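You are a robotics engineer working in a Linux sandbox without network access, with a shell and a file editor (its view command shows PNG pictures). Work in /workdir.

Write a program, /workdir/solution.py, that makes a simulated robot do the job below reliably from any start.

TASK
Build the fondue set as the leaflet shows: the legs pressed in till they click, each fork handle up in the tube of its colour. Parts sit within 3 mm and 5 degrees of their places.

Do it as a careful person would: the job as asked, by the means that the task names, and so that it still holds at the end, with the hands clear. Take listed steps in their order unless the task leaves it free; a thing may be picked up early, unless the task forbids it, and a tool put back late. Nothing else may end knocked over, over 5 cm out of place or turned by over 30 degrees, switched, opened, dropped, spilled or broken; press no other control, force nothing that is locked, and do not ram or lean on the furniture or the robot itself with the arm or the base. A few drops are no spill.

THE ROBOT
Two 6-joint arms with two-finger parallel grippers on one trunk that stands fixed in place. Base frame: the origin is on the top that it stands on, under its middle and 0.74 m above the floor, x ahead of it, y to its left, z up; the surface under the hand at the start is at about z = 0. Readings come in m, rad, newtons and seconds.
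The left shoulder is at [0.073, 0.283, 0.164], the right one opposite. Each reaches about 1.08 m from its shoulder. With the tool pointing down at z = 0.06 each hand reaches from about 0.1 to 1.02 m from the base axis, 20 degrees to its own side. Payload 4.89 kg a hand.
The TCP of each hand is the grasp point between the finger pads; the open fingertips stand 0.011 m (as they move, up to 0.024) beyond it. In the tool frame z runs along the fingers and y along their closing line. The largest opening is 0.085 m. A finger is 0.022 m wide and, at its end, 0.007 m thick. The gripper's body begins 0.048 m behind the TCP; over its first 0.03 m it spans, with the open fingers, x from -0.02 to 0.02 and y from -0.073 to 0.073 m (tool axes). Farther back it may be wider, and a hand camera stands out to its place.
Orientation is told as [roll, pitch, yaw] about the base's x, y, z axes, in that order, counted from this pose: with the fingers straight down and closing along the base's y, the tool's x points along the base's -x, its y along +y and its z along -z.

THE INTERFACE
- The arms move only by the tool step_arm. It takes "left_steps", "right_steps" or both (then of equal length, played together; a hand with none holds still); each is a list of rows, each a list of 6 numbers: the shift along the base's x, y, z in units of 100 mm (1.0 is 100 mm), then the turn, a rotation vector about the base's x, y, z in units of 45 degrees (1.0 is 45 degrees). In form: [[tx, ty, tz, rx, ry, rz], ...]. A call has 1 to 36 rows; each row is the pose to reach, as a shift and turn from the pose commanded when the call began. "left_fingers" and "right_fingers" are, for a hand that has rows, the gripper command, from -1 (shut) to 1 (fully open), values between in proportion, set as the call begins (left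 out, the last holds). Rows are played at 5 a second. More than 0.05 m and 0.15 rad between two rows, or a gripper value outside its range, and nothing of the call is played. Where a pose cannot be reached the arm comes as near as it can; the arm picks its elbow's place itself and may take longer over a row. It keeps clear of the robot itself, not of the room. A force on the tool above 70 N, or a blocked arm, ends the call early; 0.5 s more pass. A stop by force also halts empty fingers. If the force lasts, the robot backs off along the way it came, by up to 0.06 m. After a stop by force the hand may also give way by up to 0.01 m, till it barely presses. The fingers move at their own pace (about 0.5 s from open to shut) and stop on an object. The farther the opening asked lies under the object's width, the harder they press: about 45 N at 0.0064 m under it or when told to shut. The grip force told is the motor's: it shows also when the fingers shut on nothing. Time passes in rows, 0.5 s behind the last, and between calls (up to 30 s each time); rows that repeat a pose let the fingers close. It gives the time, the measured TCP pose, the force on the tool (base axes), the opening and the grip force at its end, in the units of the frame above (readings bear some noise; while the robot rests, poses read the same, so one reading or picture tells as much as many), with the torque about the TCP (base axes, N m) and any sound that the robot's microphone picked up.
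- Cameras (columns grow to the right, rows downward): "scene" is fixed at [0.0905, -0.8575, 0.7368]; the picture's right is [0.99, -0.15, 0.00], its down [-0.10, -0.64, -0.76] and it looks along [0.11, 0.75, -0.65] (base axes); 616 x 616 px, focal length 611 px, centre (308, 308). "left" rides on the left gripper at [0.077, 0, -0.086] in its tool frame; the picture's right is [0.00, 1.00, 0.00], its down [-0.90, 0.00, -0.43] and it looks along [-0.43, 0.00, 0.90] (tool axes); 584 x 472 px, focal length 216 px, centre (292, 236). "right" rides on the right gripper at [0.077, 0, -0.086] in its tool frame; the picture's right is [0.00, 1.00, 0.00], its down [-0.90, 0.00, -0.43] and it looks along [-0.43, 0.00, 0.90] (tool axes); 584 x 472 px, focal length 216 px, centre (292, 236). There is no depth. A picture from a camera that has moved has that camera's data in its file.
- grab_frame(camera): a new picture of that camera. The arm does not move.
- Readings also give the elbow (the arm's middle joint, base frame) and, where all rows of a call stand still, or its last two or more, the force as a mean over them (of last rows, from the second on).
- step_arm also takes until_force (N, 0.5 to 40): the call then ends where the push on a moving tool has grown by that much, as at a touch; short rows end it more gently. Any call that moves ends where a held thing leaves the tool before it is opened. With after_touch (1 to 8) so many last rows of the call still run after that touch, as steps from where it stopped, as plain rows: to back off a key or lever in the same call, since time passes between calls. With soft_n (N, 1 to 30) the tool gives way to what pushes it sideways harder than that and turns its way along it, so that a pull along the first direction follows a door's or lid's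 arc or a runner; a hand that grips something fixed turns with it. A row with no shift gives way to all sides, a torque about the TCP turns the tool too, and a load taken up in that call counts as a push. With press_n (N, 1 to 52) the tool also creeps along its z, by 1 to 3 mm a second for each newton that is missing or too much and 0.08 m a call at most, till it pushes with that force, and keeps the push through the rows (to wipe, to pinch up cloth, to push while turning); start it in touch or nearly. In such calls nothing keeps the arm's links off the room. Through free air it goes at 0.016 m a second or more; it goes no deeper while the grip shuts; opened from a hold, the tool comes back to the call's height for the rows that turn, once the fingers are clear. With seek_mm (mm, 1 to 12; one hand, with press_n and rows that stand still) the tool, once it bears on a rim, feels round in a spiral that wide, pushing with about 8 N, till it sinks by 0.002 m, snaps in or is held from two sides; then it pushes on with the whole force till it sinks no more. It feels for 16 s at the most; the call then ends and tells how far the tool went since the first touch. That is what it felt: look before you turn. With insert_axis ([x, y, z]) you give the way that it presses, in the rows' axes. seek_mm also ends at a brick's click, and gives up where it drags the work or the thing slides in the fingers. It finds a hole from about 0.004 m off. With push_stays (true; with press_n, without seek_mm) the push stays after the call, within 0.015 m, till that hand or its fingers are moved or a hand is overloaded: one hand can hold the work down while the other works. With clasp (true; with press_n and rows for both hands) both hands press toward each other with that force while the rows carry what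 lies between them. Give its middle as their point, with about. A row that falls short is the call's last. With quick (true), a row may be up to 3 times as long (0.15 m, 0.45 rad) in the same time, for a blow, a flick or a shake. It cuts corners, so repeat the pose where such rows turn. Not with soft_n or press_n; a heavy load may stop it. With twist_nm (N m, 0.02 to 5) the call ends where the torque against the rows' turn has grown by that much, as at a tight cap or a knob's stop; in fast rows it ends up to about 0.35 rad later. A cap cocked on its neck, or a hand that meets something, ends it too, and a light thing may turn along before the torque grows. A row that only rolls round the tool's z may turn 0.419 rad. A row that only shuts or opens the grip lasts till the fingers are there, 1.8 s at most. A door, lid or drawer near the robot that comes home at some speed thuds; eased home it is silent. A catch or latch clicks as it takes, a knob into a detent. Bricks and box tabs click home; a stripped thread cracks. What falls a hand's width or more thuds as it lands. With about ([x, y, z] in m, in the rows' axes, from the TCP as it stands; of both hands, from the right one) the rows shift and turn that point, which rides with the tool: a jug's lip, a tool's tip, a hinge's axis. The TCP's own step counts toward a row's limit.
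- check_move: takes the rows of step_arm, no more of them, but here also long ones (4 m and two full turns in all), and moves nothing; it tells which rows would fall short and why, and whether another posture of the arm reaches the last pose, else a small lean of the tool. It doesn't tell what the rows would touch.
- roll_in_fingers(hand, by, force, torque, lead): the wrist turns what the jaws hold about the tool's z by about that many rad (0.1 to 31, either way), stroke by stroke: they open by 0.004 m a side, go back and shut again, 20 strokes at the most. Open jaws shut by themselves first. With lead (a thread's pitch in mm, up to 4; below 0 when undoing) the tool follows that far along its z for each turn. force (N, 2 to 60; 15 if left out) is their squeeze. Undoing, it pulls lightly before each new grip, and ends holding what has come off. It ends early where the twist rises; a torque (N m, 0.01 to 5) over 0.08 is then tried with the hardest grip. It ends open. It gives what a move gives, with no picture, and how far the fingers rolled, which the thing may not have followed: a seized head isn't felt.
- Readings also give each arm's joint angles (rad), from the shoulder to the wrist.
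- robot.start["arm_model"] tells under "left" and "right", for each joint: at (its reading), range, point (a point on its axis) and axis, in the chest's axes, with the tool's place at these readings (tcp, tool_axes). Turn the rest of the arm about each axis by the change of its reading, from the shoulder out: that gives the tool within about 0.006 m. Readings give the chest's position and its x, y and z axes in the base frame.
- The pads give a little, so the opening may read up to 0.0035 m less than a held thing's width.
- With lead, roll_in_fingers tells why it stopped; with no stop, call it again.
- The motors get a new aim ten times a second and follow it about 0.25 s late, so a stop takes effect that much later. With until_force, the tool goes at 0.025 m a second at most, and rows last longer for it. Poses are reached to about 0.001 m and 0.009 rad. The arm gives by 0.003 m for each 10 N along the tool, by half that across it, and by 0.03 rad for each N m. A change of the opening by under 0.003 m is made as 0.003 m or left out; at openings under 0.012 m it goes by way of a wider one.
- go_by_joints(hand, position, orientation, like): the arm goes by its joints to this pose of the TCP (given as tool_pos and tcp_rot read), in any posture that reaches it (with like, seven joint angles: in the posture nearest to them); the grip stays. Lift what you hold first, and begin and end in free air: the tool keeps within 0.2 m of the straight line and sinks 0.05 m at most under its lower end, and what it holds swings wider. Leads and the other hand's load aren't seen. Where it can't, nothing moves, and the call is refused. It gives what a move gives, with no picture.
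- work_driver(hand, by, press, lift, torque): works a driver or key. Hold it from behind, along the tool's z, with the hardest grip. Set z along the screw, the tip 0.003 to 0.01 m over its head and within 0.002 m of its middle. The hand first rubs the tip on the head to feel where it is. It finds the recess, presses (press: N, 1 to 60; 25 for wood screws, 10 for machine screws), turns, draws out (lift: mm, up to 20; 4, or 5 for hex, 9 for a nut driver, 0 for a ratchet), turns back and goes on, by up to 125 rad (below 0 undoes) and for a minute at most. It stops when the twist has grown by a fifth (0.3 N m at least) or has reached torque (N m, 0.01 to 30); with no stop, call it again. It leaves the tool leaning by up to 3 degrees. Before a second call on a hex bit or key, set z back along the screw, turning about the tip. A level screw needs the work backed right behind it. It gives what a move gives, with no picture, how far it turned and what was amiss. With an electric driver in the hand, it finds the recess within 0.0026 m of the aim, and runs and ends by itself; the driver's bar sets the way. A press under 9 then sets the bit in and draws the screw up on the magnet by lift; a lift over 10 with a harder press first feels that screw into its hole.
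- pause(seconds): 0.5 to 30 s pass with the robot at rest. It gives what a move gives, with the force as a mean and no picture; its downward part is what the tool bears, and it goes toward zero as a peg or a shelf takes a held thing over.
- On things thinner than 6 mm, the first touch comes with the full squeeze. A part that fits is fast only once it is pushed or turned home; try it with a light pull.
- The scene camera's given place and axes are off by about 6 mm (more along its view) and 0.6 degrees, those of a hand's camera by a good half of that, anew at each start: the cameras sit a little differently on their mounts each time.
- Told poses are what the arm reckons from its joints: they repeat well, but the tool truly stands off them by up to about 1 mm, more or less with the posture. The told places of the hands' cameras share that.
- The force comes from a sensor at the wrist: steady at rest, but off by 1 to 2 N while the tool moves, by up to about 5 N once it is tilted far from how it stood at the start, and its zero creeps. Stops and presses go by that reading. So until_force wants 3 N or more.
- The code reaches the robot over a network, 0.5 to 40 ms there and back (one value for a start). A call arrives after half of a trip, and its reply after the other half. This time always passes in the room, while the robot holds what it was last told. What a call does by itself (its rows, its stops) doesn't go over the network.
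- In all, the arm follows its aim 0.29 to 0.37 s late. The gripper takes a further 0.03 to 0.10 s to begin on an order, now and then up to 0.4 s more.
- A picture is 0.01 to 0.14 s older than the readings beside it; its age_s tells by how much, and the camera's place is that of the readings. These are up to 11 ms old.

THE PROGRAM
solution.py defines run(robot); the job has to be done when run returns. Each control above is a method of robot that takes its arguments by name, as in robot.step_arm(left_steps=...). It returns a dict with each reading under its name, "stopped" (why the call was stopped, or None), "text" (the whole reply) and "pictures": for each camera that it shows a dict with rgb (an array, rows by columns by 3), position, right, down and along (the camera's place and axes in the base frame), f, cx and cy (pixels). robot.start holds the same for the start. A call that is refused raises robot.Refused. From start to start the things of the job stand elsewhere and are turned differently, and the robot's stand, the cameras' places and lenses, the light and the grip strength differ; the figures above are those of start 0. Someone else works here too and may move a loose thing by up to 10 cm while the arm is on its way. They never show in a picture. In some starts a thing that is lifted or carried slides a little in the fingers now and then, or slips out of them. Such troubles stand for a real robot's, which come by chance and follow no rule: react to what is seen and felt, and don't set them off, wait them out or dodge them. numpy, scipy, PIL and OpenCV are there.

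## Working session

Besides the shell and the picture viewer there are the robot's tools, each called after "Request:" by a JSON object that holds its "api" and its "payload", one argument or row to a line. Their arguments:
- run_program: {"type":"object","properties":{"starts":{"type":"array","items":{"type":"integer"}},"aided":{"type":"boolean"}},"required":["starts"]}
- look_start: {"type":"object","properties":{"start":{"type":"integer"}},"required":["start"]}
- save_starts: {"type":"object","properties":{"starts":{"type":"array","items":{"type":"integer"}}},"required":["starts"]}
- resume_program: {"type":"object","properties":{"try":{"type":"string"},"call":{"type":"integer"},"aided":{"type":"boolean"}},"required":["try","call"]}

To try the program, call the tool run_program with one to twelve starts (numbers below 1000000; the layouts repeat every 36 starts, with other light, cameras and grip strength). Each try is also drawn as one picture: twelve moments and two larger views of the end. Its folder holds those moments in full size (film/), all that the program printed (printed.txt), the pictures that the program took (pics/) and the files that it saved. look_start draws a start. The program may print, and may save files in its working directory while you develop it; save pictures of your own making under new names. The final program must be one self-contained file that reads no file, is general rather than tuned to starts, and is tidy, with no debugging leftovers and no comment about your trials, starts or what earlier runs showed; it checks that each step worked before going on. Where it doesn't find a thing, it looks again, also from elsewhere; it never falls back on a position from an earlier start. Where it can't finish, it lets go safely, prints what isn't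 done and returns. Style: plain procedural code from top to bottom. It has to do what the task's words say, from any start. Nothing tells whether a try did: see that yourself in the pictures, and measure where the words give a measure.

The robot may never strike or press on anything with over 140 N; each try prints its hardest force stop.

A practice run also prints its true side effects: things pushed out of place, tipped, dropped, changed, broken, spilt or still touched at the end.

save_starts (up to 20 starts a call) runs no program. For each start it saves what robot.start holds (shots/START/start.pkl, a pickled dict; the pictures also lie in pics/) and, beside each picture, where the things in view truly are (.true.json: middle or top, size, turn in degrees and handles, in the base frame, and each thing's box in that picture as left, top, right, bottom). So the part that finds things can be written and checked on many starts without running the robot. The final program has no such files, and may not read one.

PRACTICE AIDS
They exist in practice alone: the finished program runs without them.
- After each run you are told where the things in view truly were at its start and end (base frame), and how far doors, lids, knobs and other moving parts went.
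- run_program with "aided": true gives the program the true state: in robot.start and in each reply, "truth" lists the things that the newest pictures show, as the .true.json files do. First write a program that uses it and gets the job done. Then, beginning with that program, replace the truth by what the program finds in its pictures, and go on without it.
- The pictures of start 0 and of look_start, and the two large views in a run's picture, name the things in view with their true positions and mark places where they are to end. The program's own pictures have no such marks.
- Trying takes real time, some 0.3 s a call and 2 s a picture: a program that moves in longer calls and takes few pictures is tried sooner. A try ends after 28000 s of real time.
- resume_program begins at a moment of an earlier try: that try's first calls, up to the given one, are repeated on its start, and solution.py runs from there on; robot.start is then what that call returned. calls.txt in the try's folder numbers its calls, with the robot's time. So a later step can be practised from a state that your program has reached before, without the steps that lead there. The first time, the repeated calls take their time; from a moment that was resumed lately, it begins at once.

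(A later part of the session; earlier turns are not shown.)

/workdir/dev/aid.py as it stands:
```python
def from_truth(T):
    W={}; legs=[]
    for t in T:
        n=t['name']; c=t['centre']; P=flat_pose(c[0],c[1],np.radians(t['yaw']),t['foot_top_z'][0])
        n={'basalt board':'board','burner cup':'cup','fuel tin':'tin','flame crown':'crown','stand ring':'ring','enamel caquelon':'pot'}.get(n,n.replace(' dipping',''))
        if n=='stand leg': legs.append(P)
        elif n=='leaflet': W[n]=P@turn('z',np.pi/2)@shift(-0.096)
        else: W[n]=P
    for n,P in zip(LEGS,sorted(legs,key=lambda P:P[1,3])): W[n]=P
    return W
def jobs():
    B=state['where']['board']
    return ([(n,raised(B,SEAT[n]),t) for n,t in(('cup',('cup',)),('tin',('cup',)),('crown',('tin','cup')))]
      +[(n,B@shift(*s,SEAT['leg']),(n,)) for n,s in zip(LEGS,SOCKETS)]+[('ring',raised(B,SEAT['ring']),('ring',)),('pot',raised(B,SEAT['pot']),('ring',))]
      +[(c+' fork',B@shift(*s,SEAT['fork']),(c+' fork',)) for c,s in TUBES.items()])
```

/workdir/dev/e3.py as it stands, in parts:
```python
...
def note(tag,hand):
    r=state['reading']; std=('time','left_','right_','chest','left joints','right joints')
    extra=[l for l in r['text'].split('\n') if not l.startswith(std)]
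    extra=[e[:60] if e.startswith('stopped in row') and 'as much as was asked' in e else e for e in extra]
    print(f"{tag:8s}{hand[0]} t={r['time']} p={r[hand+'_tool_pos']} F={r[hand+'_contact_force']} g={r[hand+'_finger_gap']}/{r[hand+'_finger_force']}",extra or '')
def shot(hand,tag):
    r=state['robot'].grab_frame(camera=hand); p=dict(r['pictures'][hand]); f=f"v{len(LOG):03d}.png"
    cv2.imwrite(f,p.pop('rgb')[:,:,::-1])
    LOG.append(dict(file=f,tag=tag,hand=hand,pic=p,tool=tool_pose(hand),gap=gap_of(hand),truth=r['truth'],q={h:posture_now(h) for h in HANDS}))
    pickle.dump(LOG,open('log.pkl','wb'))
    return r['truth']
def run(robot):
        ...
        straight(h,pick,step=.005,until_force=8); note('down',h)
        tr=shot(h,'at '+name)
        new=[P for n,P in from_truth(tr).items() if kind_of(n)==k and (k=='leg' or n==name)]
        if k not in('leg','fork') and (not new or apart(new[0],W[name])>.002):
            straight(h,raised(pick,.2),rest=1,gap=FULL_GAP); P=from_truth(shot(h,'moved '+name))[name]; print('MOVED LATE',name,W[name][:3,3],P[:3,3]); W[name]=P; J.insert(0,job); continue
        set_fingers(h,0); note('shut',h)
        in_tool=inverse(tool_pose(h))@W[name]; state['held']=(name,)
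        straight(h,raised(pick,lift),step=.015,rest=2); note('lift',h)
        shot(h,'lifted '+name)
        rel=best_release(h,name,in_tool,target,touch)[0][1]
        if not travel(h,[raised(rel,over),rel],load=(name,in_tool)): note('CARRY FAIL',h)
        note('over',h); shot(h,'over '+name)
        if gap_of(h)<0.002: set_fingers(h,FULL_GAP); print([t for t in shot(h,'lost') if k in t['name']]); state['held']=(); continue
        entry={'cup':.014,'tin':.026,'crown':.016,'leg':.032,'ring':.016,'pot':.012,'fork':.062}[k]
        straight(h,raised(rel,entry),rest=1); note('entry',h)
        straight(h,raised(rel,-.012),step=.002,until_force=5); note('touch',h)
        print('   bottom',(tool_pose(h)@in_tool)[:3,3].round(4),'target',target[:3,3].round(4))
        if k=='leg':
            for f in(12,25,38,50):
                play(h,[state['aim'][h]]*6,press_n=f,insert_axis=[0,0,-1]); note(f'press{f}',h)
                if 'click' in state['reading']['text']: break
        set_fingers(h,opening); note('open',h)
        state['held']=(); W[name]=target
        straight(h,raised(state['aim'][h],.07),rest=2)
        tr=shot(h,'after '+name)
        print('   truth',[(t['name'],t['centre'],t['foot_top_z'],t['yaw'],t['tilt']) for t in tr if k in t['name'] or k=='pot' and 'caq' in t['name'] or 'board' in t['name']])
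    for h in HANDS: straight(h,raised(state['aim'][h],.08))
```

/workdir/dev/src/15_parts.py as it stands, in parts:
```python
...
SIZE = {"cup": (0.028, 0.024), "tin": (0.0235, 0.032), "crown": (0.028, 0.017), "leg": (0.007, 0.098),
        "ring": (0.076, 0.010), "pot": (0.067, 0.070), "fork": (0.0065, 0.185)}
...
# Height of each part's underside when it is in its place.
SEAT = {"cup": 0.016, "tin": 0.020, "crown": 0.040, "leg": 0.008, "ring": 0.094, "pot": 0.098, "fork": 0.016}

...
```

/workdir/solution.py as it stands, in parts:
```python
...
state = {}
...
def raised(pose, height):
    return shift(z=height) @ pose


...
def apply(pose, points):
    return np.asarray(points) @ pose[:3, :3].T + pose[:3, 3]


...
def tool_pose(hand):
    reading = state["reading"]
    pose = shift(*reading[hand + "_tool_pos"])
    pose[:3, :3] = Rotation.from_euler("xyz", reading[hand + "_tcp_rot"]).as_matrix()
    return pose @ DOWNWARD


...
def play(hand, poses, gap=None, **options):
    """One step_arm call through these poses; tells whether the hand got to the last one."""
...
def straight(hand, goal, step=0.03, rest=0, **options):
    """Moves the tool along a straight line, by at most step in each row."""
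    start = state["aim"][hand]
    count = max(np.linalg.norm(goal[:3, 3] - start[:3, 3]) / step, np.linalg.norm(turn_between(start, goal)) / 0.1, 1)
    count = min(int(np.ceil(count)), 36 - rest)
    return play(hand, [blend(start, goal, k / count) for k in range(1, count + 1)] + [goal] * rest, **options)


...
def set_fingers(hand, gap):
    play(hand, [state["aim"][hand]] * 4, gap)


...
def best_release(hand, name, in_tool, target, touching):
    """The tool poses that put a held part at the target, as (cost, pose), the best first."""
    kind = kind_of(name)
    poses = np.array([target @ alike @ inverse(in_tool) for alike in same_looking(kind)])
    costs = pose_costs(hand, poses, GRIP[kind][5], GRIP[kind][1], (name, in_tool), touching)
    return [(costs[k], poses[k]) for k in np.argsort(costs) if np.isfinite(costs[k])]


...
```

View /tmp/f.jpg

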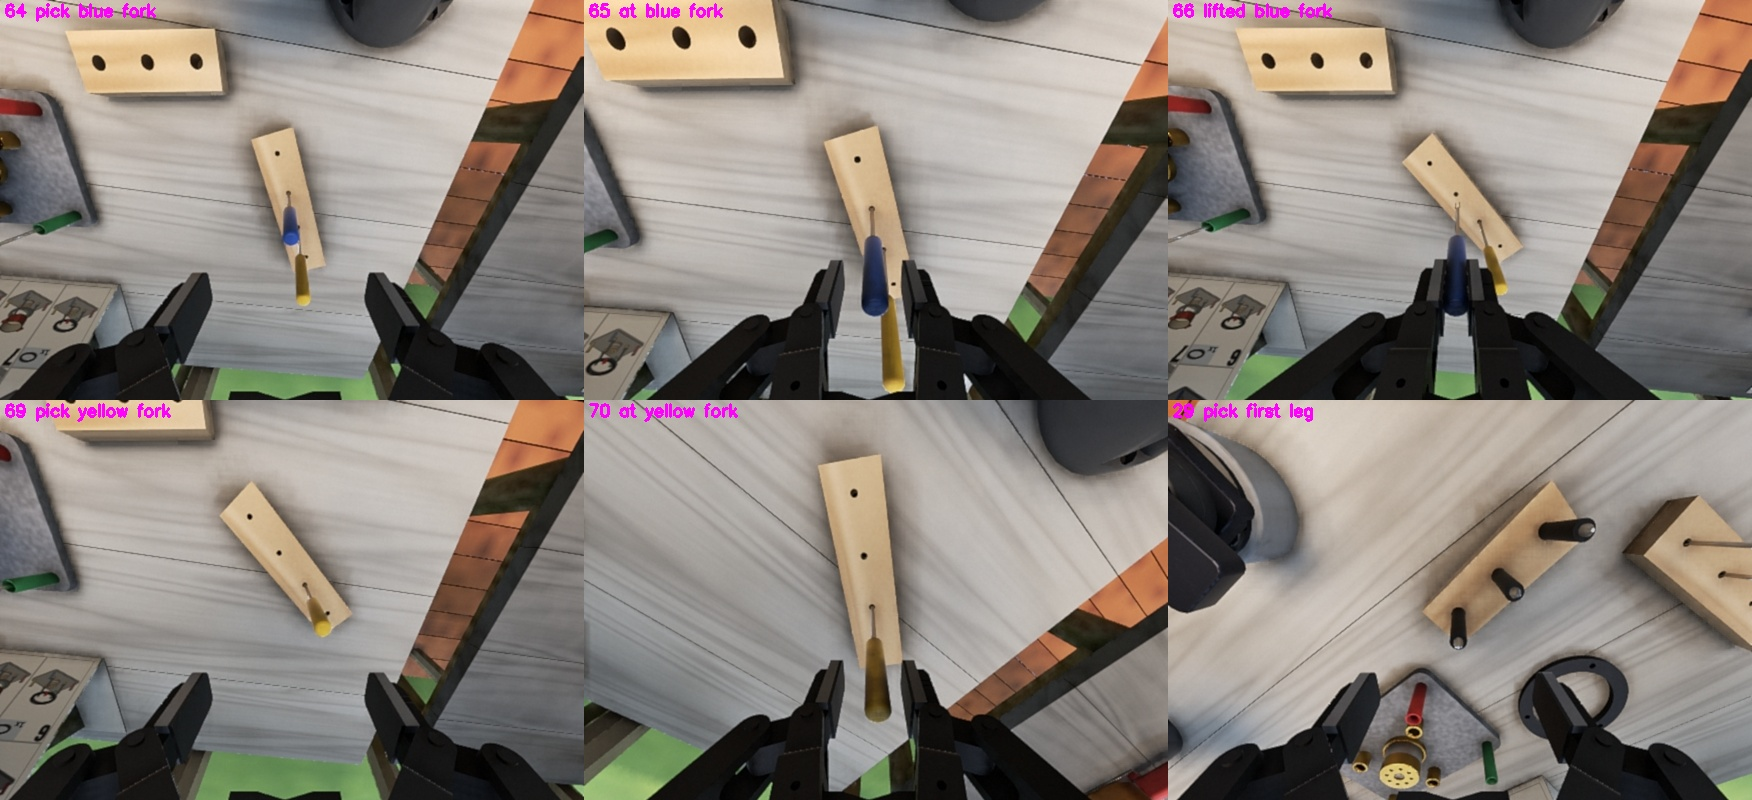

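```bash
cd /workdir
python3 - <<'E'
s=open('dev/src/15_parts.py').read()
s=s.replace('"leg": 0.008, "ring": 0.094, "pot": 0.098','"leg": 0.016, "ring": 0.104, "pot": 0.102')
open('dev/src/15_parts.py','w').write(s)
s=open('dev/e3.py').read()
s=s.replace("LOG=[]\n","LOG=[]\nOUT=open('notes.txt','w')\n_print=print\ndef print(*a): _print(*a,file=OUT,flush=True)\n")
s=s.replace("entry={'cup':.014,'tin':.026,'crown':.016,'leg':.032,'ring':.016,'pot':.012,'fork':.062}[k]","entry={'cup':.012,'tin':.024,'crown':.016,'leg':.024,'ring':.014,'pot':.016,'fork':.060}[k]")
s=s.replace("""            for f in(12,25,38,50):
                play(h,[state['aim'][h]]*6,press_n=f,insert_axis=[0,0,-1]); note(f'press{f}',h)
                if 'click' in state['reading']['text']: break
""","""            if name=='second leg' and abs(g[2,0])<.05:
                set_fingers(h,.022); straight(h,raised(state['aim'][h],0.0885-0.058+.003)); set_fingers(h,0); note('pin',h); shot(h,'pin')
                straight(h,raised(state['aim'][h],-.008),step=.002,until_force=6); note('pin2',h)
            for f in(15,22,29,36,43,50):
                play(h,[state['aim'][h]]*3,press_n=f,insert_axis=[0,0,-1]); note(f'press{f}',h)
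                if 'snap' in state['reading']['text']: break
""")
s=s.replace("""        shot(h,'lifted '+name)
""","""        def inhand(tr):
            P=tool_pose(h)@in_tool; c=apply(P,[0,0,SIZE[k][1]/2])
            t=min(tr,key=lambda t:np.linalg.norm(t['centre']-c)); d=(t['centre']-c)@tool_pose(h)[:3,:3]*1000
            print('   inhand',t['name'],d.round(1),'tilt',t['tilt'],'SLID' if abs(d).max()>1.6 or t['tilt']>1 else '')
        inhand(shot(h,'lifted '+name))
""").replace("note('over',h); shot(h,'over '+name)","note('over',h); inhand(shot(h,'over '+name))")
s=s.replace("""        rel=best_release(h,name,in_tool,target,touch)[0][1]
""","""        rel=best_release(h,name,in_tool,target,touch)
        if not rel: print('NO RELEASE'); return
        rel=rel[0][1]
""")
open('dev/e3.py','w').write(s)
E
cat dev/src/[1-6]*.py dev/aid.py dev/e3.py > solution.py
```

```text
(no output)
```

Request:
{"api": "run_program", "payload": {
  "starts": [0,1,2,4,9,13],
  "aided": true
}}

```text
start 0: the program ran to its end; ended at 403 s after 234 calls; force stops 0; side effects: none; picture: runs/006_start0/film.png
truly, at the start (base frame, m): basalt board middle [0.359, -0.024, 0.036], turned -90.0 degrees; burner cup middle [0.208, -0.418, 0.012], turned 70.0 degrees; fuel tin middle [0.125, 0.031, 0.016], turned -59.0 degrees; flame crown middle [0.114, -0.153, 0.009], turned -116.0 degrees; stand ring middle [0.443, 0.233, 0.005], turned -90.0 degrees; enamel caquelon middle [0.377, -0.283, 0.035], turned -98.0 degrees; green dipping fork middle [0.315, 0.384, 0.101], turned -73.0 degrees; blue dipping fork middle [0.368, 0.4, 0.101], turned -73.0 degrees; yellow dipping fork middle [0.42, 0.417, 0.101], turned -73.0 degrees; red dipping fork middle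 [0.473, 0.433, 0.101], turned -73.0 degrees; stand leg middle [0.177, 0.284, 0.057], turned 124.0 degrees; stand leg middle [0.207, 0.238, 0.057], turned 124.0 degrees; stand leg middle [0.238, 0.192, 0.057], turned 124.0 degrees; leaflet middle [0.596, -0.134, 0.133], turned -86.0 degrees; leg rack middle [0.207, 0.238, 0.016], turned -56.0 degrees; fork rack middle [0.394, 0.409, 0.016], turned 17.0 degrees
truly, at the end (base frame, m): basalt board middle [0.36, -0.024, 0.036], turned -90.0 degrees; burner cup middle [0.36, -0.025, 0.028], turned -180.0 degrees; flame crown middle [0.359, -0.024, 0.049], turned -136.0 degrees; stand ring middle [0.359, -0.024, 0.109], turned -90.0 degrees; enamel caquelon middle [0.359, -0.023, 0.137], turned -91.0 degrees; green dipping fork middle [0.436, 0.08, 0.109], turned -120.0 degrees; blue dipping fork middle [0.287, -0.125, 0.109], turned -150.0 degrees; yellow dipping fork middle [0.435, -0.128, 0.109], turned -135.0 degrees; red dipping fork middle [0.285, 0.078, 0.109], turned -120.0 degrees; stand leg middle [0.326, -0.082, 0.065], turned 89.0 degrees; stand leg middle [0.426, -0.025, 0.065], turned 88.0 degrees; leaflet middle [0.596, -0.134, 0.133], turned -86.0 degrees

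start 1: the program ran to its end; ended at 381 s after 222 calls; force stops 0; side effects: dip fork rack tipped; picture: runs/006_start1/film.png
truly, at the start (base frame, m): basalt board middle [0.124, -0.192, 0.036], turned 93.0 degrees; burner cup middle [0.374, -0.135, 0.012], turned 63.0 degrees; flame crown middle [0.463, -0.28, 0.009], turned -154.0 degrees; stand ring middle [0.372, 0.087, 0.005], turned -75.0 degrees; enamel caquelon middle [0.392, -0.52, 0.035], turned -2.0 degrees; green dipping fork middle [0.149, 0.292, 0.101], turned -100.0 degrees; blue dipping fork middle [0.204, 0.283, 0.101], turned -100.0 degrees; yellow dipping fork middle [0.258, 0.274, 0.101], turned -100.0 degrees; red dipping fork middle [0.31, 0.264, 0.101], turned -100.0 degrees; stand leg middle [0.208, 0.183, 0.057], turned 81.0 degrees; stand leg middle [0.199, 0.129, 0.057], turned 81.0 degrees; stand leg middle [0.19, 0.074, 0.057], turned 81.0 degrees; leaflet middle [0.629, -0.135, 0.133], turned -92.0 degrees; leg rack middle [0.199, 0.129, 0.016], turned -99.0 degrees; fork rack middle [0.231, 0.278, 0.016], turned -10.0 degrees
truly, at the end (base frame, m): basalt board middle [0.124, -0.192, 0.036], turned 93.0 degrees; burner cup middle [0.124, -0.192, 0.028], turned 33.0 degrees; flame crown middle [0.124, -0.192, 0.049], turned -147.0 degrees; stand ring middle [0.124, -0.192, 0.109], turned -147.0 degrees; enamel caquelon middle [0.123, -0.194, 0.137], turned -86.0 degrees; green dipping fork middle [0.366, -0.157, 0.017], turned -74.0 degrees; blue dipping fork middle [0.362, -0.215, 0.018], turned 57.0 degrees; yellow dipping fork middle [0.359, -0.263, 0.018], turned 76.0 degrees; red dipping fork middle [0.352, -0.322, 0.023], turned -81.0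 degrees; stand leg middle [0.154, -0.133, 0.065], turned 61.0 degrees; stand leg middle [0.16, -0.247, 0.065], turned 51.0 degrees; stand leg middle [0.058, -0.195, 0.065], turned 62.0 degrees; fork rack middle [0.263, -0.24, 0.028], turned -89.0 degrees; leaflet middle [0.629, -0.135, 0.133], turned -92.0 degrees; leg rack middle [0.199, 0.129, 0.016], turned -100.0 degrees

start 2: the program ran to its end; ended at 304 s after 192 calls; force stops 0; side effects: none; picture: runs/006_start2/film.png
truly, at the start (base frame, m): basalt board middle [0.284, 0.196, 0.036], turned -175.0 degrees; burner cup middle [0.152, -0.18, 0.012], turned -61.0 degrees; fuel tin middle [0.169, 0.018, 0.016], turned -135.0 degrees; flame crown middle [0.122, -0.297, 0.009], turned -148.0 degrees; stand ring middle [0.436, 0.419, 0.005], turned -100.0 degrees; enamel caquelon middle [0.373, -0.111, 0.035], turned -17.0 degrees; green dipping fork middle [0.334, 0.614, 0.101], turned -103.0 degrees; blue dipping fork middle [0.387, 0.601, 0.101], turned -103.0 degrees; yellow dipping fork middle [0.441, 0.588, 0.101], turned -103.0 degrees; red dipping fork middle [0.495, 0.576, 0.101], turned -103.0 degrees; stand leg middle [0.219, 0.505, 0.057], turned 98.0 degrees; stand leg middle [0.227, 0.45, 0.057], turned 98.0 degrees; stand leg middle [0.235, 0.396, 0.057], turned 98.0 degrees; fork rack middle [0.414, 0.595, 0.016], turned -13.0 degrees; leaflet middle [0.633, 0.04, 0.133], turned -96.0 degrees; leg rack middle [0.227, 0.45, 0.016], turned -82.0 degrees
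truly, at the end (base frame, m): basalt board middle [0.284, 0.196, 0.036], turned -175.0 degrees; burner cup middle [0.284, 0.196, 0.028], turned -10.0 degrees; fuel tin middle [0.284, 0.196, 0.036], turned -130.0 degrees; flame crown middle [0.122, -0.297, 0.009], turned -148.0 degrees; stand ring middle [0.283, 0.196, 0.109], turned -175.0 degrees; enamel caquelon middle [0.283, 0.195, 0.137], turned 5.0 degrees; green dipping fork middle [0.39, 0.131, 0.109], turned -175.0 degrees; blue dipping fork middle [0.177, 0.256, 0.109], turned -158.0 degrees; yellow dipping fork middle [0.441, 0.588, 0.101], turned -103.0 degrees; red dipping fork middle [0.384, 0.281, 0.109], turned -131.0 degrees; stand leg middle [0.224, 0.224, 0.065], turned 79.0 degrees; stand leg middle [0.338, 0.234, 0.065], turned 95.0 degrees; stand leg middle [0.289, 0.13, 0.065], turned 110.0 degrees; leg rack middle [0.227, 0.452, 0.016], turned -82.0 degrees

start 4: the program ran to its end; ended at 396 s after 234 calls; force stops 0; side effects: none; picture: runs/006_start4/film.png
truly, at the start (base frame, m): basalt board middle [0.345, 0.065, 0.036], turned -92.0 degrees; burner cup middle [0.057, -0.181, 0.012], turned 34.0 degrees; fuel tin middle [0.13, 0.026, 0.016], turned -143.0 degrees; flame crown middle [0.114, -0.281, 0.009], turned -173.0 degrees; stand ring middle [0.329, 0.353, 0.005], turned -52.0 degrees; enamel caquelon middle [0.362, -0.194, 0.035], turned 75.0 degrees; green dipping fork middle [0.282, 0.517, 0.101], turned -94.0 degrees; blue dipping fork middle [0.337, 0.513, 0.101], turned -94.0 degrees; yellow dipping fork middle [0.391, 0.51, 0.101], turned -94.0 degrees; red dipping fork middle [0.446, 0.506, 0.101], turned -94.0 degrees; stand leg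 middle [0.163, 0.259, 0.057], turned 92.0 degrees; stand leg middle [0.165, 0.204, 0.057], turned 92.0 degrees; stand leg middle [0.167, 0.149, 0.057], turned 92.0 degrees; leaflet middle [0.648, 0.165, 0.133], turned -87.0 degrees; leg rack middle [0.165, 0.204, 0.016], turned -88.0 degrees; fork rack middle [0.364, 0.511, 0.016], turned -4.0 degrees
truly, at the end (base frame, m): basalt board middle [0.345, 0.065, 0.036], turned -92.0 degrees; fuel tin middle [0.129, 0.027, 0.016], turned -143.0 degrees; stand ring middle [0.344, 0.065, 0.109], turned -92.0 degrees; enamel caquelon middle [0.345, 0.066, 0.137], turned 88.0 degrees; green dipping fork middle [0.42, 0.162, 0.109], turned -164.0 degrees; blue dipping fork middle [0.273, -0.039, 0.109], turned 178.0 degrees; yellow dipping fork middle [0.412, -0.043, 0.109], turned -166.0 degrees; red dipping fork middle [0.277, 0.172, 0.109], turned -152.0 degrees; leaflet middle [0.648, 0.165, 0.133], turned -87.0 degrees

start 9: the program ran to its end; ended at 406 s after 241 calls; force stops 0; side effects: none; picture: runs/006_start9/film.png
truly, at the start (base frame, m): basalt board middle [0.213, -0.117, 0.036], turned 167.0 degrees; burner cup middle [0.436, -0.15, 0.012], turned -32.0 degrees; fuel tin middle [0.188, -0.336, 0.016], turned -49.0 degrees; flame crown middle [0.257, -0.451, 0.009], turned 20.0 degrees; stand ring middle [0.378, 0.159, 0.005], turned 121.0 degrees; enamel caquelon middle [0.455, -0.416, 0.035], turned 172.0 degrees; green dipping fork middle [0.322, 0.362, 0.101], turned -104.0 degrees; blue dipping fork middle [0.376, 0.349, 0.101], turned -104.0 degrees; yellow dipping fork middle [0.429, 0.335, 0.101], turned -104.0 degrees; red dipping fork middle [0.482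, 0.322, 0.101], turned -104.0 degrees; stand leg middle [0.173, 0.182, 0.057], turned 110.0 degrees; stand leg middle [0.191, 0.13, 0.057], turned 110.0 degrees; stand leg middle [0.21, 0.078, 0.057], turned 110.0 degrees; fork rack middle [0.402, 0.342, 0.016], turned -14.0 degrees; leaflet middle [0.647, -0.003, 0.133], turned -88.0 degrees
truly, at the end (base frame, m): basalt board middle [0.213, -0.117, 0.036], turned 167.0 degrees; stand ring middle [0.213, -0.118, 0.109], turned 46.0 degrees; enamel caquelon middle [0.212, -0.118, 0.137], turned 169.0 degrees; green dipping fork middle [0.302, -0.21, 0.109], turned -178.0 degrees; blue dipping fork middle [0.128, -0.024, 0.109], turned -178.0 degrees; yellow dipping fork middle [0.093, -0.159, 0.109], turned -179.0 degrees; red dipping fork middle [0.332, -0.076, 0.109], turned -148.0 degrees; stand leg middle [0.165, -0.072, 0.065], turned 92.0 degrees; leg rack middle [0.191, 0.13, 0.016], turned -70.0 degrees

start 13: the program ran to its end; ended at 398 s after 236 calls; force stops 0; side effects: none; picture: runs/006_start13/film.png
truly, at the start (base frame, m): basalt board middle [0.256, -0.051, 0.036], turned 90.0 degrees; burner cup middle [0.452, 0.004, 0.012], turned -16.0 degrees; fuel tin middle [0.2, -0.519, 0.016], turned -121.0 degrees; flame crown middle [0.136, -0.308, 0.009], turned -141.0 degrees; stand ring middle [0.429, 0.196, 0.005], turned -7.0 degrees; enamel caquelon middle [0.384, -0.352, 0.035], turned 55.0 degrees; green dipping fork middle [0.255, 0.429, 0.101], turned -116.0 degrees; blue dipping fork middle [0.305, 0.405, 0.101], turned -116.0 degrees; yellow dipping fork middle [0.354, 0.381, 0.101], turned -116.0 degrees; red dipping fork middle [0.404, 0.357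, 0.101], turned -116.0 degrees; stand leg middle [0.252, 0.23, 0.057], turned 99.0 degrees; stand leg middle [0.261, 0.175, 0.057], turned 99.0 degrees; stand leg middle [0.269, 0.121, 0.057], turned 99.0 degrees; leaflet middle [0.633, -0.095, 0.133], turned -90.0 degrees; fork rack middle [0.33, 0.393, 0.016], turned -26.0 degrees
truly, at the end (base frame, m): basalt board middle [0.256, -0.051, 0.036], turned 90.0 degrees; burner cup middle [0.256, -0.05, 0.028], turned 0.0 degrees; stand ring middle [0.256, -0.05, 0.109], turned -30.0 degrees; enamel caquelon middle [0.255, -0.049, 0.137], turned 90.0 degrees; green dipping fork middle [0.188, -0.153, 0.109], turned -165.0 degrees; blue dipping fork middle [0.325, 0.055, 0.109], turned -179.0 degrees; yellow dipping fork middle [0.185, 0.058, 0.109], turned -180.0 degrees; red dipping fork middle [0.332, -0.159, 0.109], turned 164.0 degrees; stand leg middle [0.29, 0.006, 0.065], turned 75.0 degrees; stand leg middle [0.19, -0.051, 0.065], turned 75.0 degrees; leg rack middle [0.261, 0.175, 0.016], turned -81.0 degrees
```

```bash
cd /workdir; ls; ls dev dev/src runs runs/006_start1; wc -l dev/src/*.py dev/*.py
```

```text
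dev
pics
runs
shots
solution.py
start0
dev:
aid.py
base.py
e1.py
e2.py
e3.py
layouts.py
measure.py
show.py
sim.py
src

dev/src:
10_geometry.py
15_parts.py
20_arm.py
30_plan.py
40_move.py
60_grasp.py

runs:
002_start0
003_start18
004_start16
005_start16
006_start0
006_start1
006_start13
006_start2
006_start4
006_start9

runs/006_start1:
calls.txt
film
film.png
log.pkl
notes.txt
pics
printed.txt
solution.py
v000.png
v001.png
v002.png
v003.png
v004.png
v005.png
v006.png
v007.png
v008.png
v009.png
v010.png
v011.png
v012.png
v013.png
v014.png
v015.png
v016.png
v017.png
v018.png
v019.png
v020.png
v021.png
v022.png
v023.png
v024.png
v025.png
v026.png
v027.png
v028.png
v029.png
v030.png
v031.png
v032.png
v033.png
v034.png
v035.png
v036.png
v037.png
v038.png
v039.png
v040.png
v041.png
v042.png
v043.png
v044.png
v045.png
v046.png
v047.png
v048.png
v049.png
v050.png
v051.png
v052.png
v053.png
v054.png
v055.png
v056.png
v057.png
v058.png
v059.png
v060.png
v061.png
v062.png
v063.png
v064.png
v065.png
v066.png
   84 dev/src/10_geometry.py
   63 dev/src/15_parts.py
  126 dev/src/20_arm.py
  117 dev/src/30_plan.py
   78 dev/src/40_move.py
   91 dev/src/60_grasp.py
   15 dev/aid.py
   30 dev/base.py
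   31 dev/e1.py
   27 dev/e2.py
   89 dev/e3.py
   34 dev/layouts.py
   76 dev/measure.py
   10 dev/show.py
   32 dev/sim.py
  903 total
```

```bash
cd /workdir; cat dev/src/10_geometry.py dev/src/15_parts.py dev/src/20_arm.py
```

```text
"""Builds the fondue set: burner, legs, ring, pot and forks go onto the board in the leaflet's order.

Lengths are in metres, poses are 4 x 4 matrices in the base frame, and a part's own frame has its
origin in the middle of its underside.
"""
import cv2
import numpy as np
from scipy.ndimage import gaussian_filter1d, map_coordinates
from scipy.optimize import least_squares
from scipy.spatial.transform import Rotation

HANDS = ("left", "right")
OTHER = {"left": "right", "right": "left"}
DOWNWARD = np.diag([-1.0, 1.0, -1.0, 1.0])
FULL_GAP = 0.085

# What the program knows while it runs; start_up() fills it.
state = {}


# ---------------------------------------------------------------- poses

def shift(x=0.0, y=0.0, z=0.0):
    pose = np.eye(4)
    pose[:3, 3] = x, y, z
    return pose


def turn(axis, angle):
    i, j = {"x": (1, 2), "y": (2, 0), "z": (0, 1)}[axis]
    pose = np.eye(4)
    pose[i, i] = pose[j, j] = np.cos(angle)
    pose[j, i], pose[i, j] = np.sin(angle), -np.sin(angle)
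    return pose


def flat_pose(x, y, yaw=0.0, z=0.0):
    return shift(x, y, z) @ turn("z", yaw)


def small_pose(values):
    """The pose for a shift and a rotation vector, given as six numbers."""
    pose = shift(*values[:3])
    pose[:3, :3] = Rotation.from_rotvec(values[3:6]).as_matrix()
    return pose


def raised(pose, height):
    return shift(z=height) @ pose


def inverse(pose):
    return np.linalg.inv(pose)


def apply(pose, points):
    return np.asarray(points) @ pose[:3, :3].T + pose[:3, 3]


def yaw_of(pose):
    return np.arctan2(pose[1, 0], pose[0, 0])


def lean_of(pose):
    return np.arccos(np.clip(pose[2, 2], -1, 1))


def apart(a, b):
    """The level distance between two poses."""
    return np.linalg.norm(a[:2, 3] - b[:2, 3])


def turn_between(a, b):
    return Rotation.from_matrix(b[:3, :3] @ a[:3, :3].T).as_rotvec()


def unit(vectors):
    return vectors / (np.linalg.norm(vectors, axis=-1, keepdims=True) + 1e-12)


def wrapped(angle, period=2 * np.pi):
    return (angle + period / 2) % period - period / 2


# ---------------------------------------------------------------- the parts

# Outer radius and height of each kind of part.
SIZE = {"cup": (0.028, 0.024), "tin": (0.0235, 0.032), "crown": (0.028, 0.017), "leg": (0.007, 0.098),
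        "ring": (0.076, 0.010), "pot": (0.067, 0.070), "fork": (0.0065, 0.185)}
BOARD_HALF, BOARD_TOP = (0.125, 0.0925), 0.016
THIRDS = np.radians([90, 210, 330])
SOCKETS = 0.066 * np.stack([np.cos(THIRDS), np.sin(THIRDS)], -1)
SOCKET_RADIUS, SOCKET_TOP = 0.0114, 0.0355
COLLAR_RADIUS, COLLAR_TOP = 0.033, 0.0234
TUBES = {"red": (-0.105, -0.072), "green": (-0.105, 0.072), "blue": (0.105, -0.072), "yellow": (0.105, 0.072)}
TUBE_RADIUS, TUBE_TOP = 0.0085, 0.071
RING_INNER = 0.052
RACK_HALF = {"leg rack": 0.080, "fork rack": 0.1075}
RACK_TOP, RACK_FLOOR, RACK_PITCH = 0.032, 0.008, 0.055
LEAFLET_HALF, LEAFLET_TOP, LEAFLET_SLOPE = 0.21, 0.265, 0.53
LEGS = ("first leg", "second leg", "third leg")
FORKS = tuple(colour + " fork" for colour in TUBES)

# Height of each part's underside when it is in its place.
SEAT = {"cup": 0.016, "tin": 0.020, "crown": 0.040, "leg": 0.016, "ring": 0.104, "pot": 0.102, "fork": 0.016}


def kind_of(name):
    return name.split()[-1]


def blocks_of(name, pose):
    """Upright blocks (x, y, yaw, half length, half width, rounding, top) that enclose a thing."""
    kind, yaw = kind_of(name), yaw_of(pose)

    def block(spot, length, width, rounding, top):
        return [*apply(pose, [*spot, 0.0])[:2], yaw, length, width, rounding, pose[2, 3] + top]

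    if kind == "board":
        return ([block((0, 0), *BOARD_HALF, 0, BOARD_TOP), block((0, 0), 0, 0, COLLAR_RADIUS, COLLAR_TOP)]
                + [block(spot, 0, 0, SOCKET_RADIUS, SOCKET_TOP) for spot in SOCKETS]
                + [block(spot, 0, 0, TUBE_RADIUS, TUBE_TOP) for spot in TUBES.values()])
    if kind == "rack":
        return [block((0, 0), RACK_HALF[name], 0.028, 0, RACK_TOP)]
    if kind == "leaflet":
        return [block((0.1 + LEAFLET_SLOPE * top / 2, 0), 0.1 - LEAFLET_SLOPE * top / 2, LEAFLET_HALF, 0.008, top + 0.012)
                for top in np.linspace(0, LEAFLET_TOP, 10)]
    radius, height = SIZE[kind]
    if lean_of(pose) > 0.7:
        middle = apply(pose, [0, 0, height / 2])
        length = height / 2 * np.sin(lean_of(pose))
        return [[*middle[:2], np.arctan2(pose[1, 2], pose[0, 2]), length, 0, radius, middle[2] + radius]]
    handles = [block((0, 0), 0.088, 0.018, 0, 0.062)] if kind == "pot" else []
    return [block((0, 0), 0, 0, radius, height)] + handles


def balls_of(kind):
    """Balls (x, y, z, radius) that fill a part, in its own frame."""
    radius, height = SIZE[kind]
    if kind in ("leg", "fork"):
        return np.array([[0, 0, z, radius] for z in np.arange(radius, height, 0.015)])
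    size = min(height / 2, radius) + 0.004
    balls = [[(radius - size + 0.004) * np.cos(a), (radius - size + 0.004) * np.sin(a), height / 2, size]
             for a in np.linspace(0, 2 * np.pi, 24 if kind == "ring" else 8, endpoint=False)]
    return np.array(balls + ([[x, 0, 0.055, 0.02] for x in (-0.075, 0.075)] if kind == "pot" else []))


# ---------------------------------------------------------------- the arms' shape

# A posture is (swing of the first joint, forward reach of the wrist, height of the TCP, pitch of
# the wrist, fifth joint, sixth joint). The left arm is the mirror image of the right one.
SHOULDER_HEIGHT, UPPER_ARM, FOREARM = 0.164, 0.425, 0.392
SIDE_OFFSET, WRIST_LINK, WRIST_TO_TCP = 0.134, 0.100, 0.242
UP = np.array([0.0, 0.0, 1.0])
TRUNK = np.array([[0.0, 0.0, 0.025, 0.052], [0.0, 0.0, 0.07, 0.045], [0.04, 0.0, 0.09, 0.035]]
                 + [[-0.01 - 0.012 * k, 0.0, 0.11 + 0.05 * k, 0.033] for k in range(17)])


def mirror_of(hand):
    return np.array([1.0, -1.0 if hand == "left" else 1.0, 1.0])


def dot(a, b):
    return (a * b).sum(-1)


def swing_axes(swing):
    zero = np.zeros_like(swing)
    return np.stack([np.cos(swing), np.sin(swing), zero], -1), np.stack([-np.sin(swing), np.cos(swing), zero], -1)


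def postures_of(hand, poses):
    """The postures that give these tool poses; NaN where the wrist would be too near the base."""
    poses, mirror = np.reshape(poses, (-1, 4, 4)), mirror_of(hand)
    tool_x, tool_z = poses[:, :3, 0] * mirror, poses[:, :3, 2] * mirror
    wrist = (poses[:, :3, 3] - state["base"][hand]) * mirror - WRIST_TO_TCP * tool_z
    radius = np.hypot(wrist[:, 0], wrist[:, 1])
    radius = np.where(radius > SIDE_OFFSET + 0.015, radius, np.nan)
    swing = np.arctan2(wrist[:, 1], wrist[:, 0]) - np.arcsin(SIDE_OFFSET / radius)
    ahead, side = swing_axes(swing)
    pitch = np.arctan2(-dot(tool_z, ahead), -tool_z[:, 2])
    link = np.cos(pitch)[:, None] * ahead - np.sin(pitch)[:, None] * UP
    sixth = np.arctan2(-dot(tool_x, np.cross(tool_z, link)), -dot(tool_x, link))
    fifth = np.arccos(np.clip(dot(tool_z, side), -1, 1))
    return np.stack([swing, np.sqrt(radius ** 2 - SIDE_OFFSET ** 2), poses[:, 2, 3], pitch, fifth, sixth], -1)


def skeleton(hand, postures):
    """Tool poses, points and axes along the arm, and whether the joints allow each posture."""
    swing, reach, height, pitch, fifth, sixth = np.reshape(postures, (-1, 6)).T[:, :, None]
    ahead, side = swing_axes(swing[:, 0])
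    link = np.cos(pitch) * ahead - np.sin(pitch) * UP
    tool_z = -np.sin(fifth) * (np.sin(pitch) * ahead + np.cos(pitch) * UP) + np.cos(fifth) * side
    tool_x = -np.cos(sixth) * link - np.sin(sixth) * np.cross(tool_z, link)
    wrist = reach * ahead + (height - WRIST_TO_TCP * tool_z[:, 2:]) * UP
    forearm_end = wrist - WRIST_LINK * link
    forward, rise = dot(forearm_end, ahead), forearm_end[:, 2] - SHOULDER_HEIGHT
    bend = np.arccos(np.clip((forward ** 2 + rise ** 2 - UPPER_ARM ** 2 - FOREARM ** 2) / (2 * UPPER_ARM * FOREARM), -1, 1))
    lift = np.arctan2(forward, rise) - np.arctan2(FOREARM * np.sin(bend), UPPER_ARM + FOREARM * np.cos(bend))
    elbow = UPPER_ARM * (np.sin(lift)[:, None] * ahead + np.cos(lift)[:, None] * UP) + SHOULDER_HEIGHT * UP
    allowed = ((abs(swing[:, 0]) < 2.85) & (lift > -1.5) & (bend > 0.3) & (bend < 2.78)
               & (lift + bend - pitch[:, 0] > -1.0) & (abs(fifth[:, 0] - np.pi / 2) < 1.1) & (abs(sixth[:, 0]) < 2.9))
    mirror, base = mirror_of(hand), state["base"][hand]
    tool_x, tool_z, side = tool_x * mirror, tool_z * mirror, side * mirror
    wrist = wrist * mirror + base + SIDE_OFFSET * side
    poses = np.tile(np.eye(4), (len(wrist), 1, 1))
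    poses[:, :3] = np.stack([tool_x, np.cross(tool_z, tool_x), tool_z, wrist + WRIST_TO_TCP * tool_z], -1)
    return {"poses": poses, "allowed": allowed, "side": side, "link": link * mirror, "wrist": wrist,
            "shoulder": np.tile(base + SHOULDER_HEIGHT * UP, (len(wrist), 1)), "elbow": elbow * mirror + base,
            "forearm_end": forearm_end * mirror + base}


def fingertip_reach(gap):
    """How far the fingertips stand beyond the TCP at this opening."""
    return 0.011 + 0.05715 * (np.cos(np.arcsin(gap / 0.1143 - 0.1045)) - 0.769)


def hand_balls(gap):
    """The gripper and its camera as balls (x, y, z, radius) in the tool frame."""
    tip, half = fingertip_reach(gap), gap / 2
    balls = [[0.0, 0.0, -0.078, 0.03], [0.0, 0.0, -0.11, 0.042], [0.045, 0.0, -0.115, 0.025],
             [0.081, -0.009, -0.097, 0.026], [0.081, 0.009, -0.097, 0.026]]
    for sign in (-1, 1):
        balls += [[x, sign * (half + 0.0035), tip - back, 0.005] for x in (-0.007, 0.007) for back in (0.005, 0.018)]
        balls += [[0.0, sign * (half + 0.008), tip - 0.037, 0.013], [0.0, sign * (half + 0.014), tip - 0.054, 0.017],
                  [0.0, sign * (0.04 + 0.3 * half), -0.066, 0.021]]
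    return np.array(balls)


def ball_row(start, end, count, radius):
    centres = start[:, None] + (end - start)[:, None] * np.linspace(0, 1, count)[None, :, None]
    return np.concatenate([centres, np.full(centres.shape[:2] + (1,), radius)], -1)


def balls_at(poses, balls):
    centres = np.einsum("nij,bj->nbi", poses[:, :3, :3], balls[:, :3]) + poses[:, None, :3, 3]
    return np.concatenate([centres, np.tile(balls[None, :, 3:], (len(poses), 1, 1))], -1)


def arm_balls(arm, gap):
    """Balls round the arm's near part, its forearm, and its wrist and hand, for each posture."""
    shoulder, elbow, side, end, wrist = arm["shoulder"], arm["elbow"], arm["side"], arm["forearm_end"], arm["wrist"]
    tool_z = arm["poses"][:, :3, 2]
    near = [ball_row(shoulder - 0.15 * UP, shoulder - 0.15 * UP, 1, 0.078),
            ball_row(shoulder - 0.1 * UP, shoulder + 0.015 * UP, 4, 0.063),
            ball_row(shoulder + 0.05 * side, shoulder + 0.162 * side, 5, 0.064),
            ball_row(shoulder + 0.138 * side, elbow + 0.138 * side, 11, 0.052)]
    middle = [ball_row(elbow + 0.16 * side, elbow, 4, 0.064), ball_row(elbow, end, 9, 0.046)]
    far = [ball_row(end - 0.015 * side, end + 0.13 * side, 5, 0.044),
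           ball_row(wrist - 0.125 * arm["link"], wrist, 4, 0.044),
           ball_row(wrist - 0.025 * tool_z, wrist + 0.09 * tool_z, 4, 0.044), balls_at(arm["poses"], hand_balls(gap))]
    return [np.concatenate(rows, 1) for rows in (near, middle, far)]


def ball_gaps(balls, others):
    """For each posture, the least distance between two sets of balls."""
    balls, others = balls.astype(np.float32), others.astype(np.float32)
    cross = balls[..., :3] @ np.swapaxes(others[..., :3], -1, -2)
    squares = dot(balls[..., :3], balls[..., :3])[..., :, None] + dot(others[..., :3], others[..., :3])[..., None, :]
    return (np.sqrt(np.maximum(squares - 2 * cross, 0)) - balls[..., :, None, 3] - others[..., None, :, 3]).min((-1, -2))


def block_gaps(balls, blocks):
    """The least distance to upright blocks (x, y, yaw, half length, half width, rounding, top)."""
    balls = balls.astype(np.float32)
    x, y, yaw, length, width, rounding, top = np.transpose(blocks).astype(np.float32)
    dx, dy = balls[..., 0, None] - x, balls[..., 1, None] - y
    along = np.maximum(abs(dx * np.cos(yaw) + dy * np.sin(yaw)) - length, 0)
    across = np.maximum(abs(dy * np.cos(yaw) - dx * np.sin(yaw)) - width, 0)
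    level = np.maximum(np.sqrt(along ** 2 + across ** 2) - rounding, 0)
    return (np.sqrt((level ** 2 + np.maximum(balls[..., 2, None] - top, 0) ** 2).min(-1)) - balls[..., 3]).min(-1)
```

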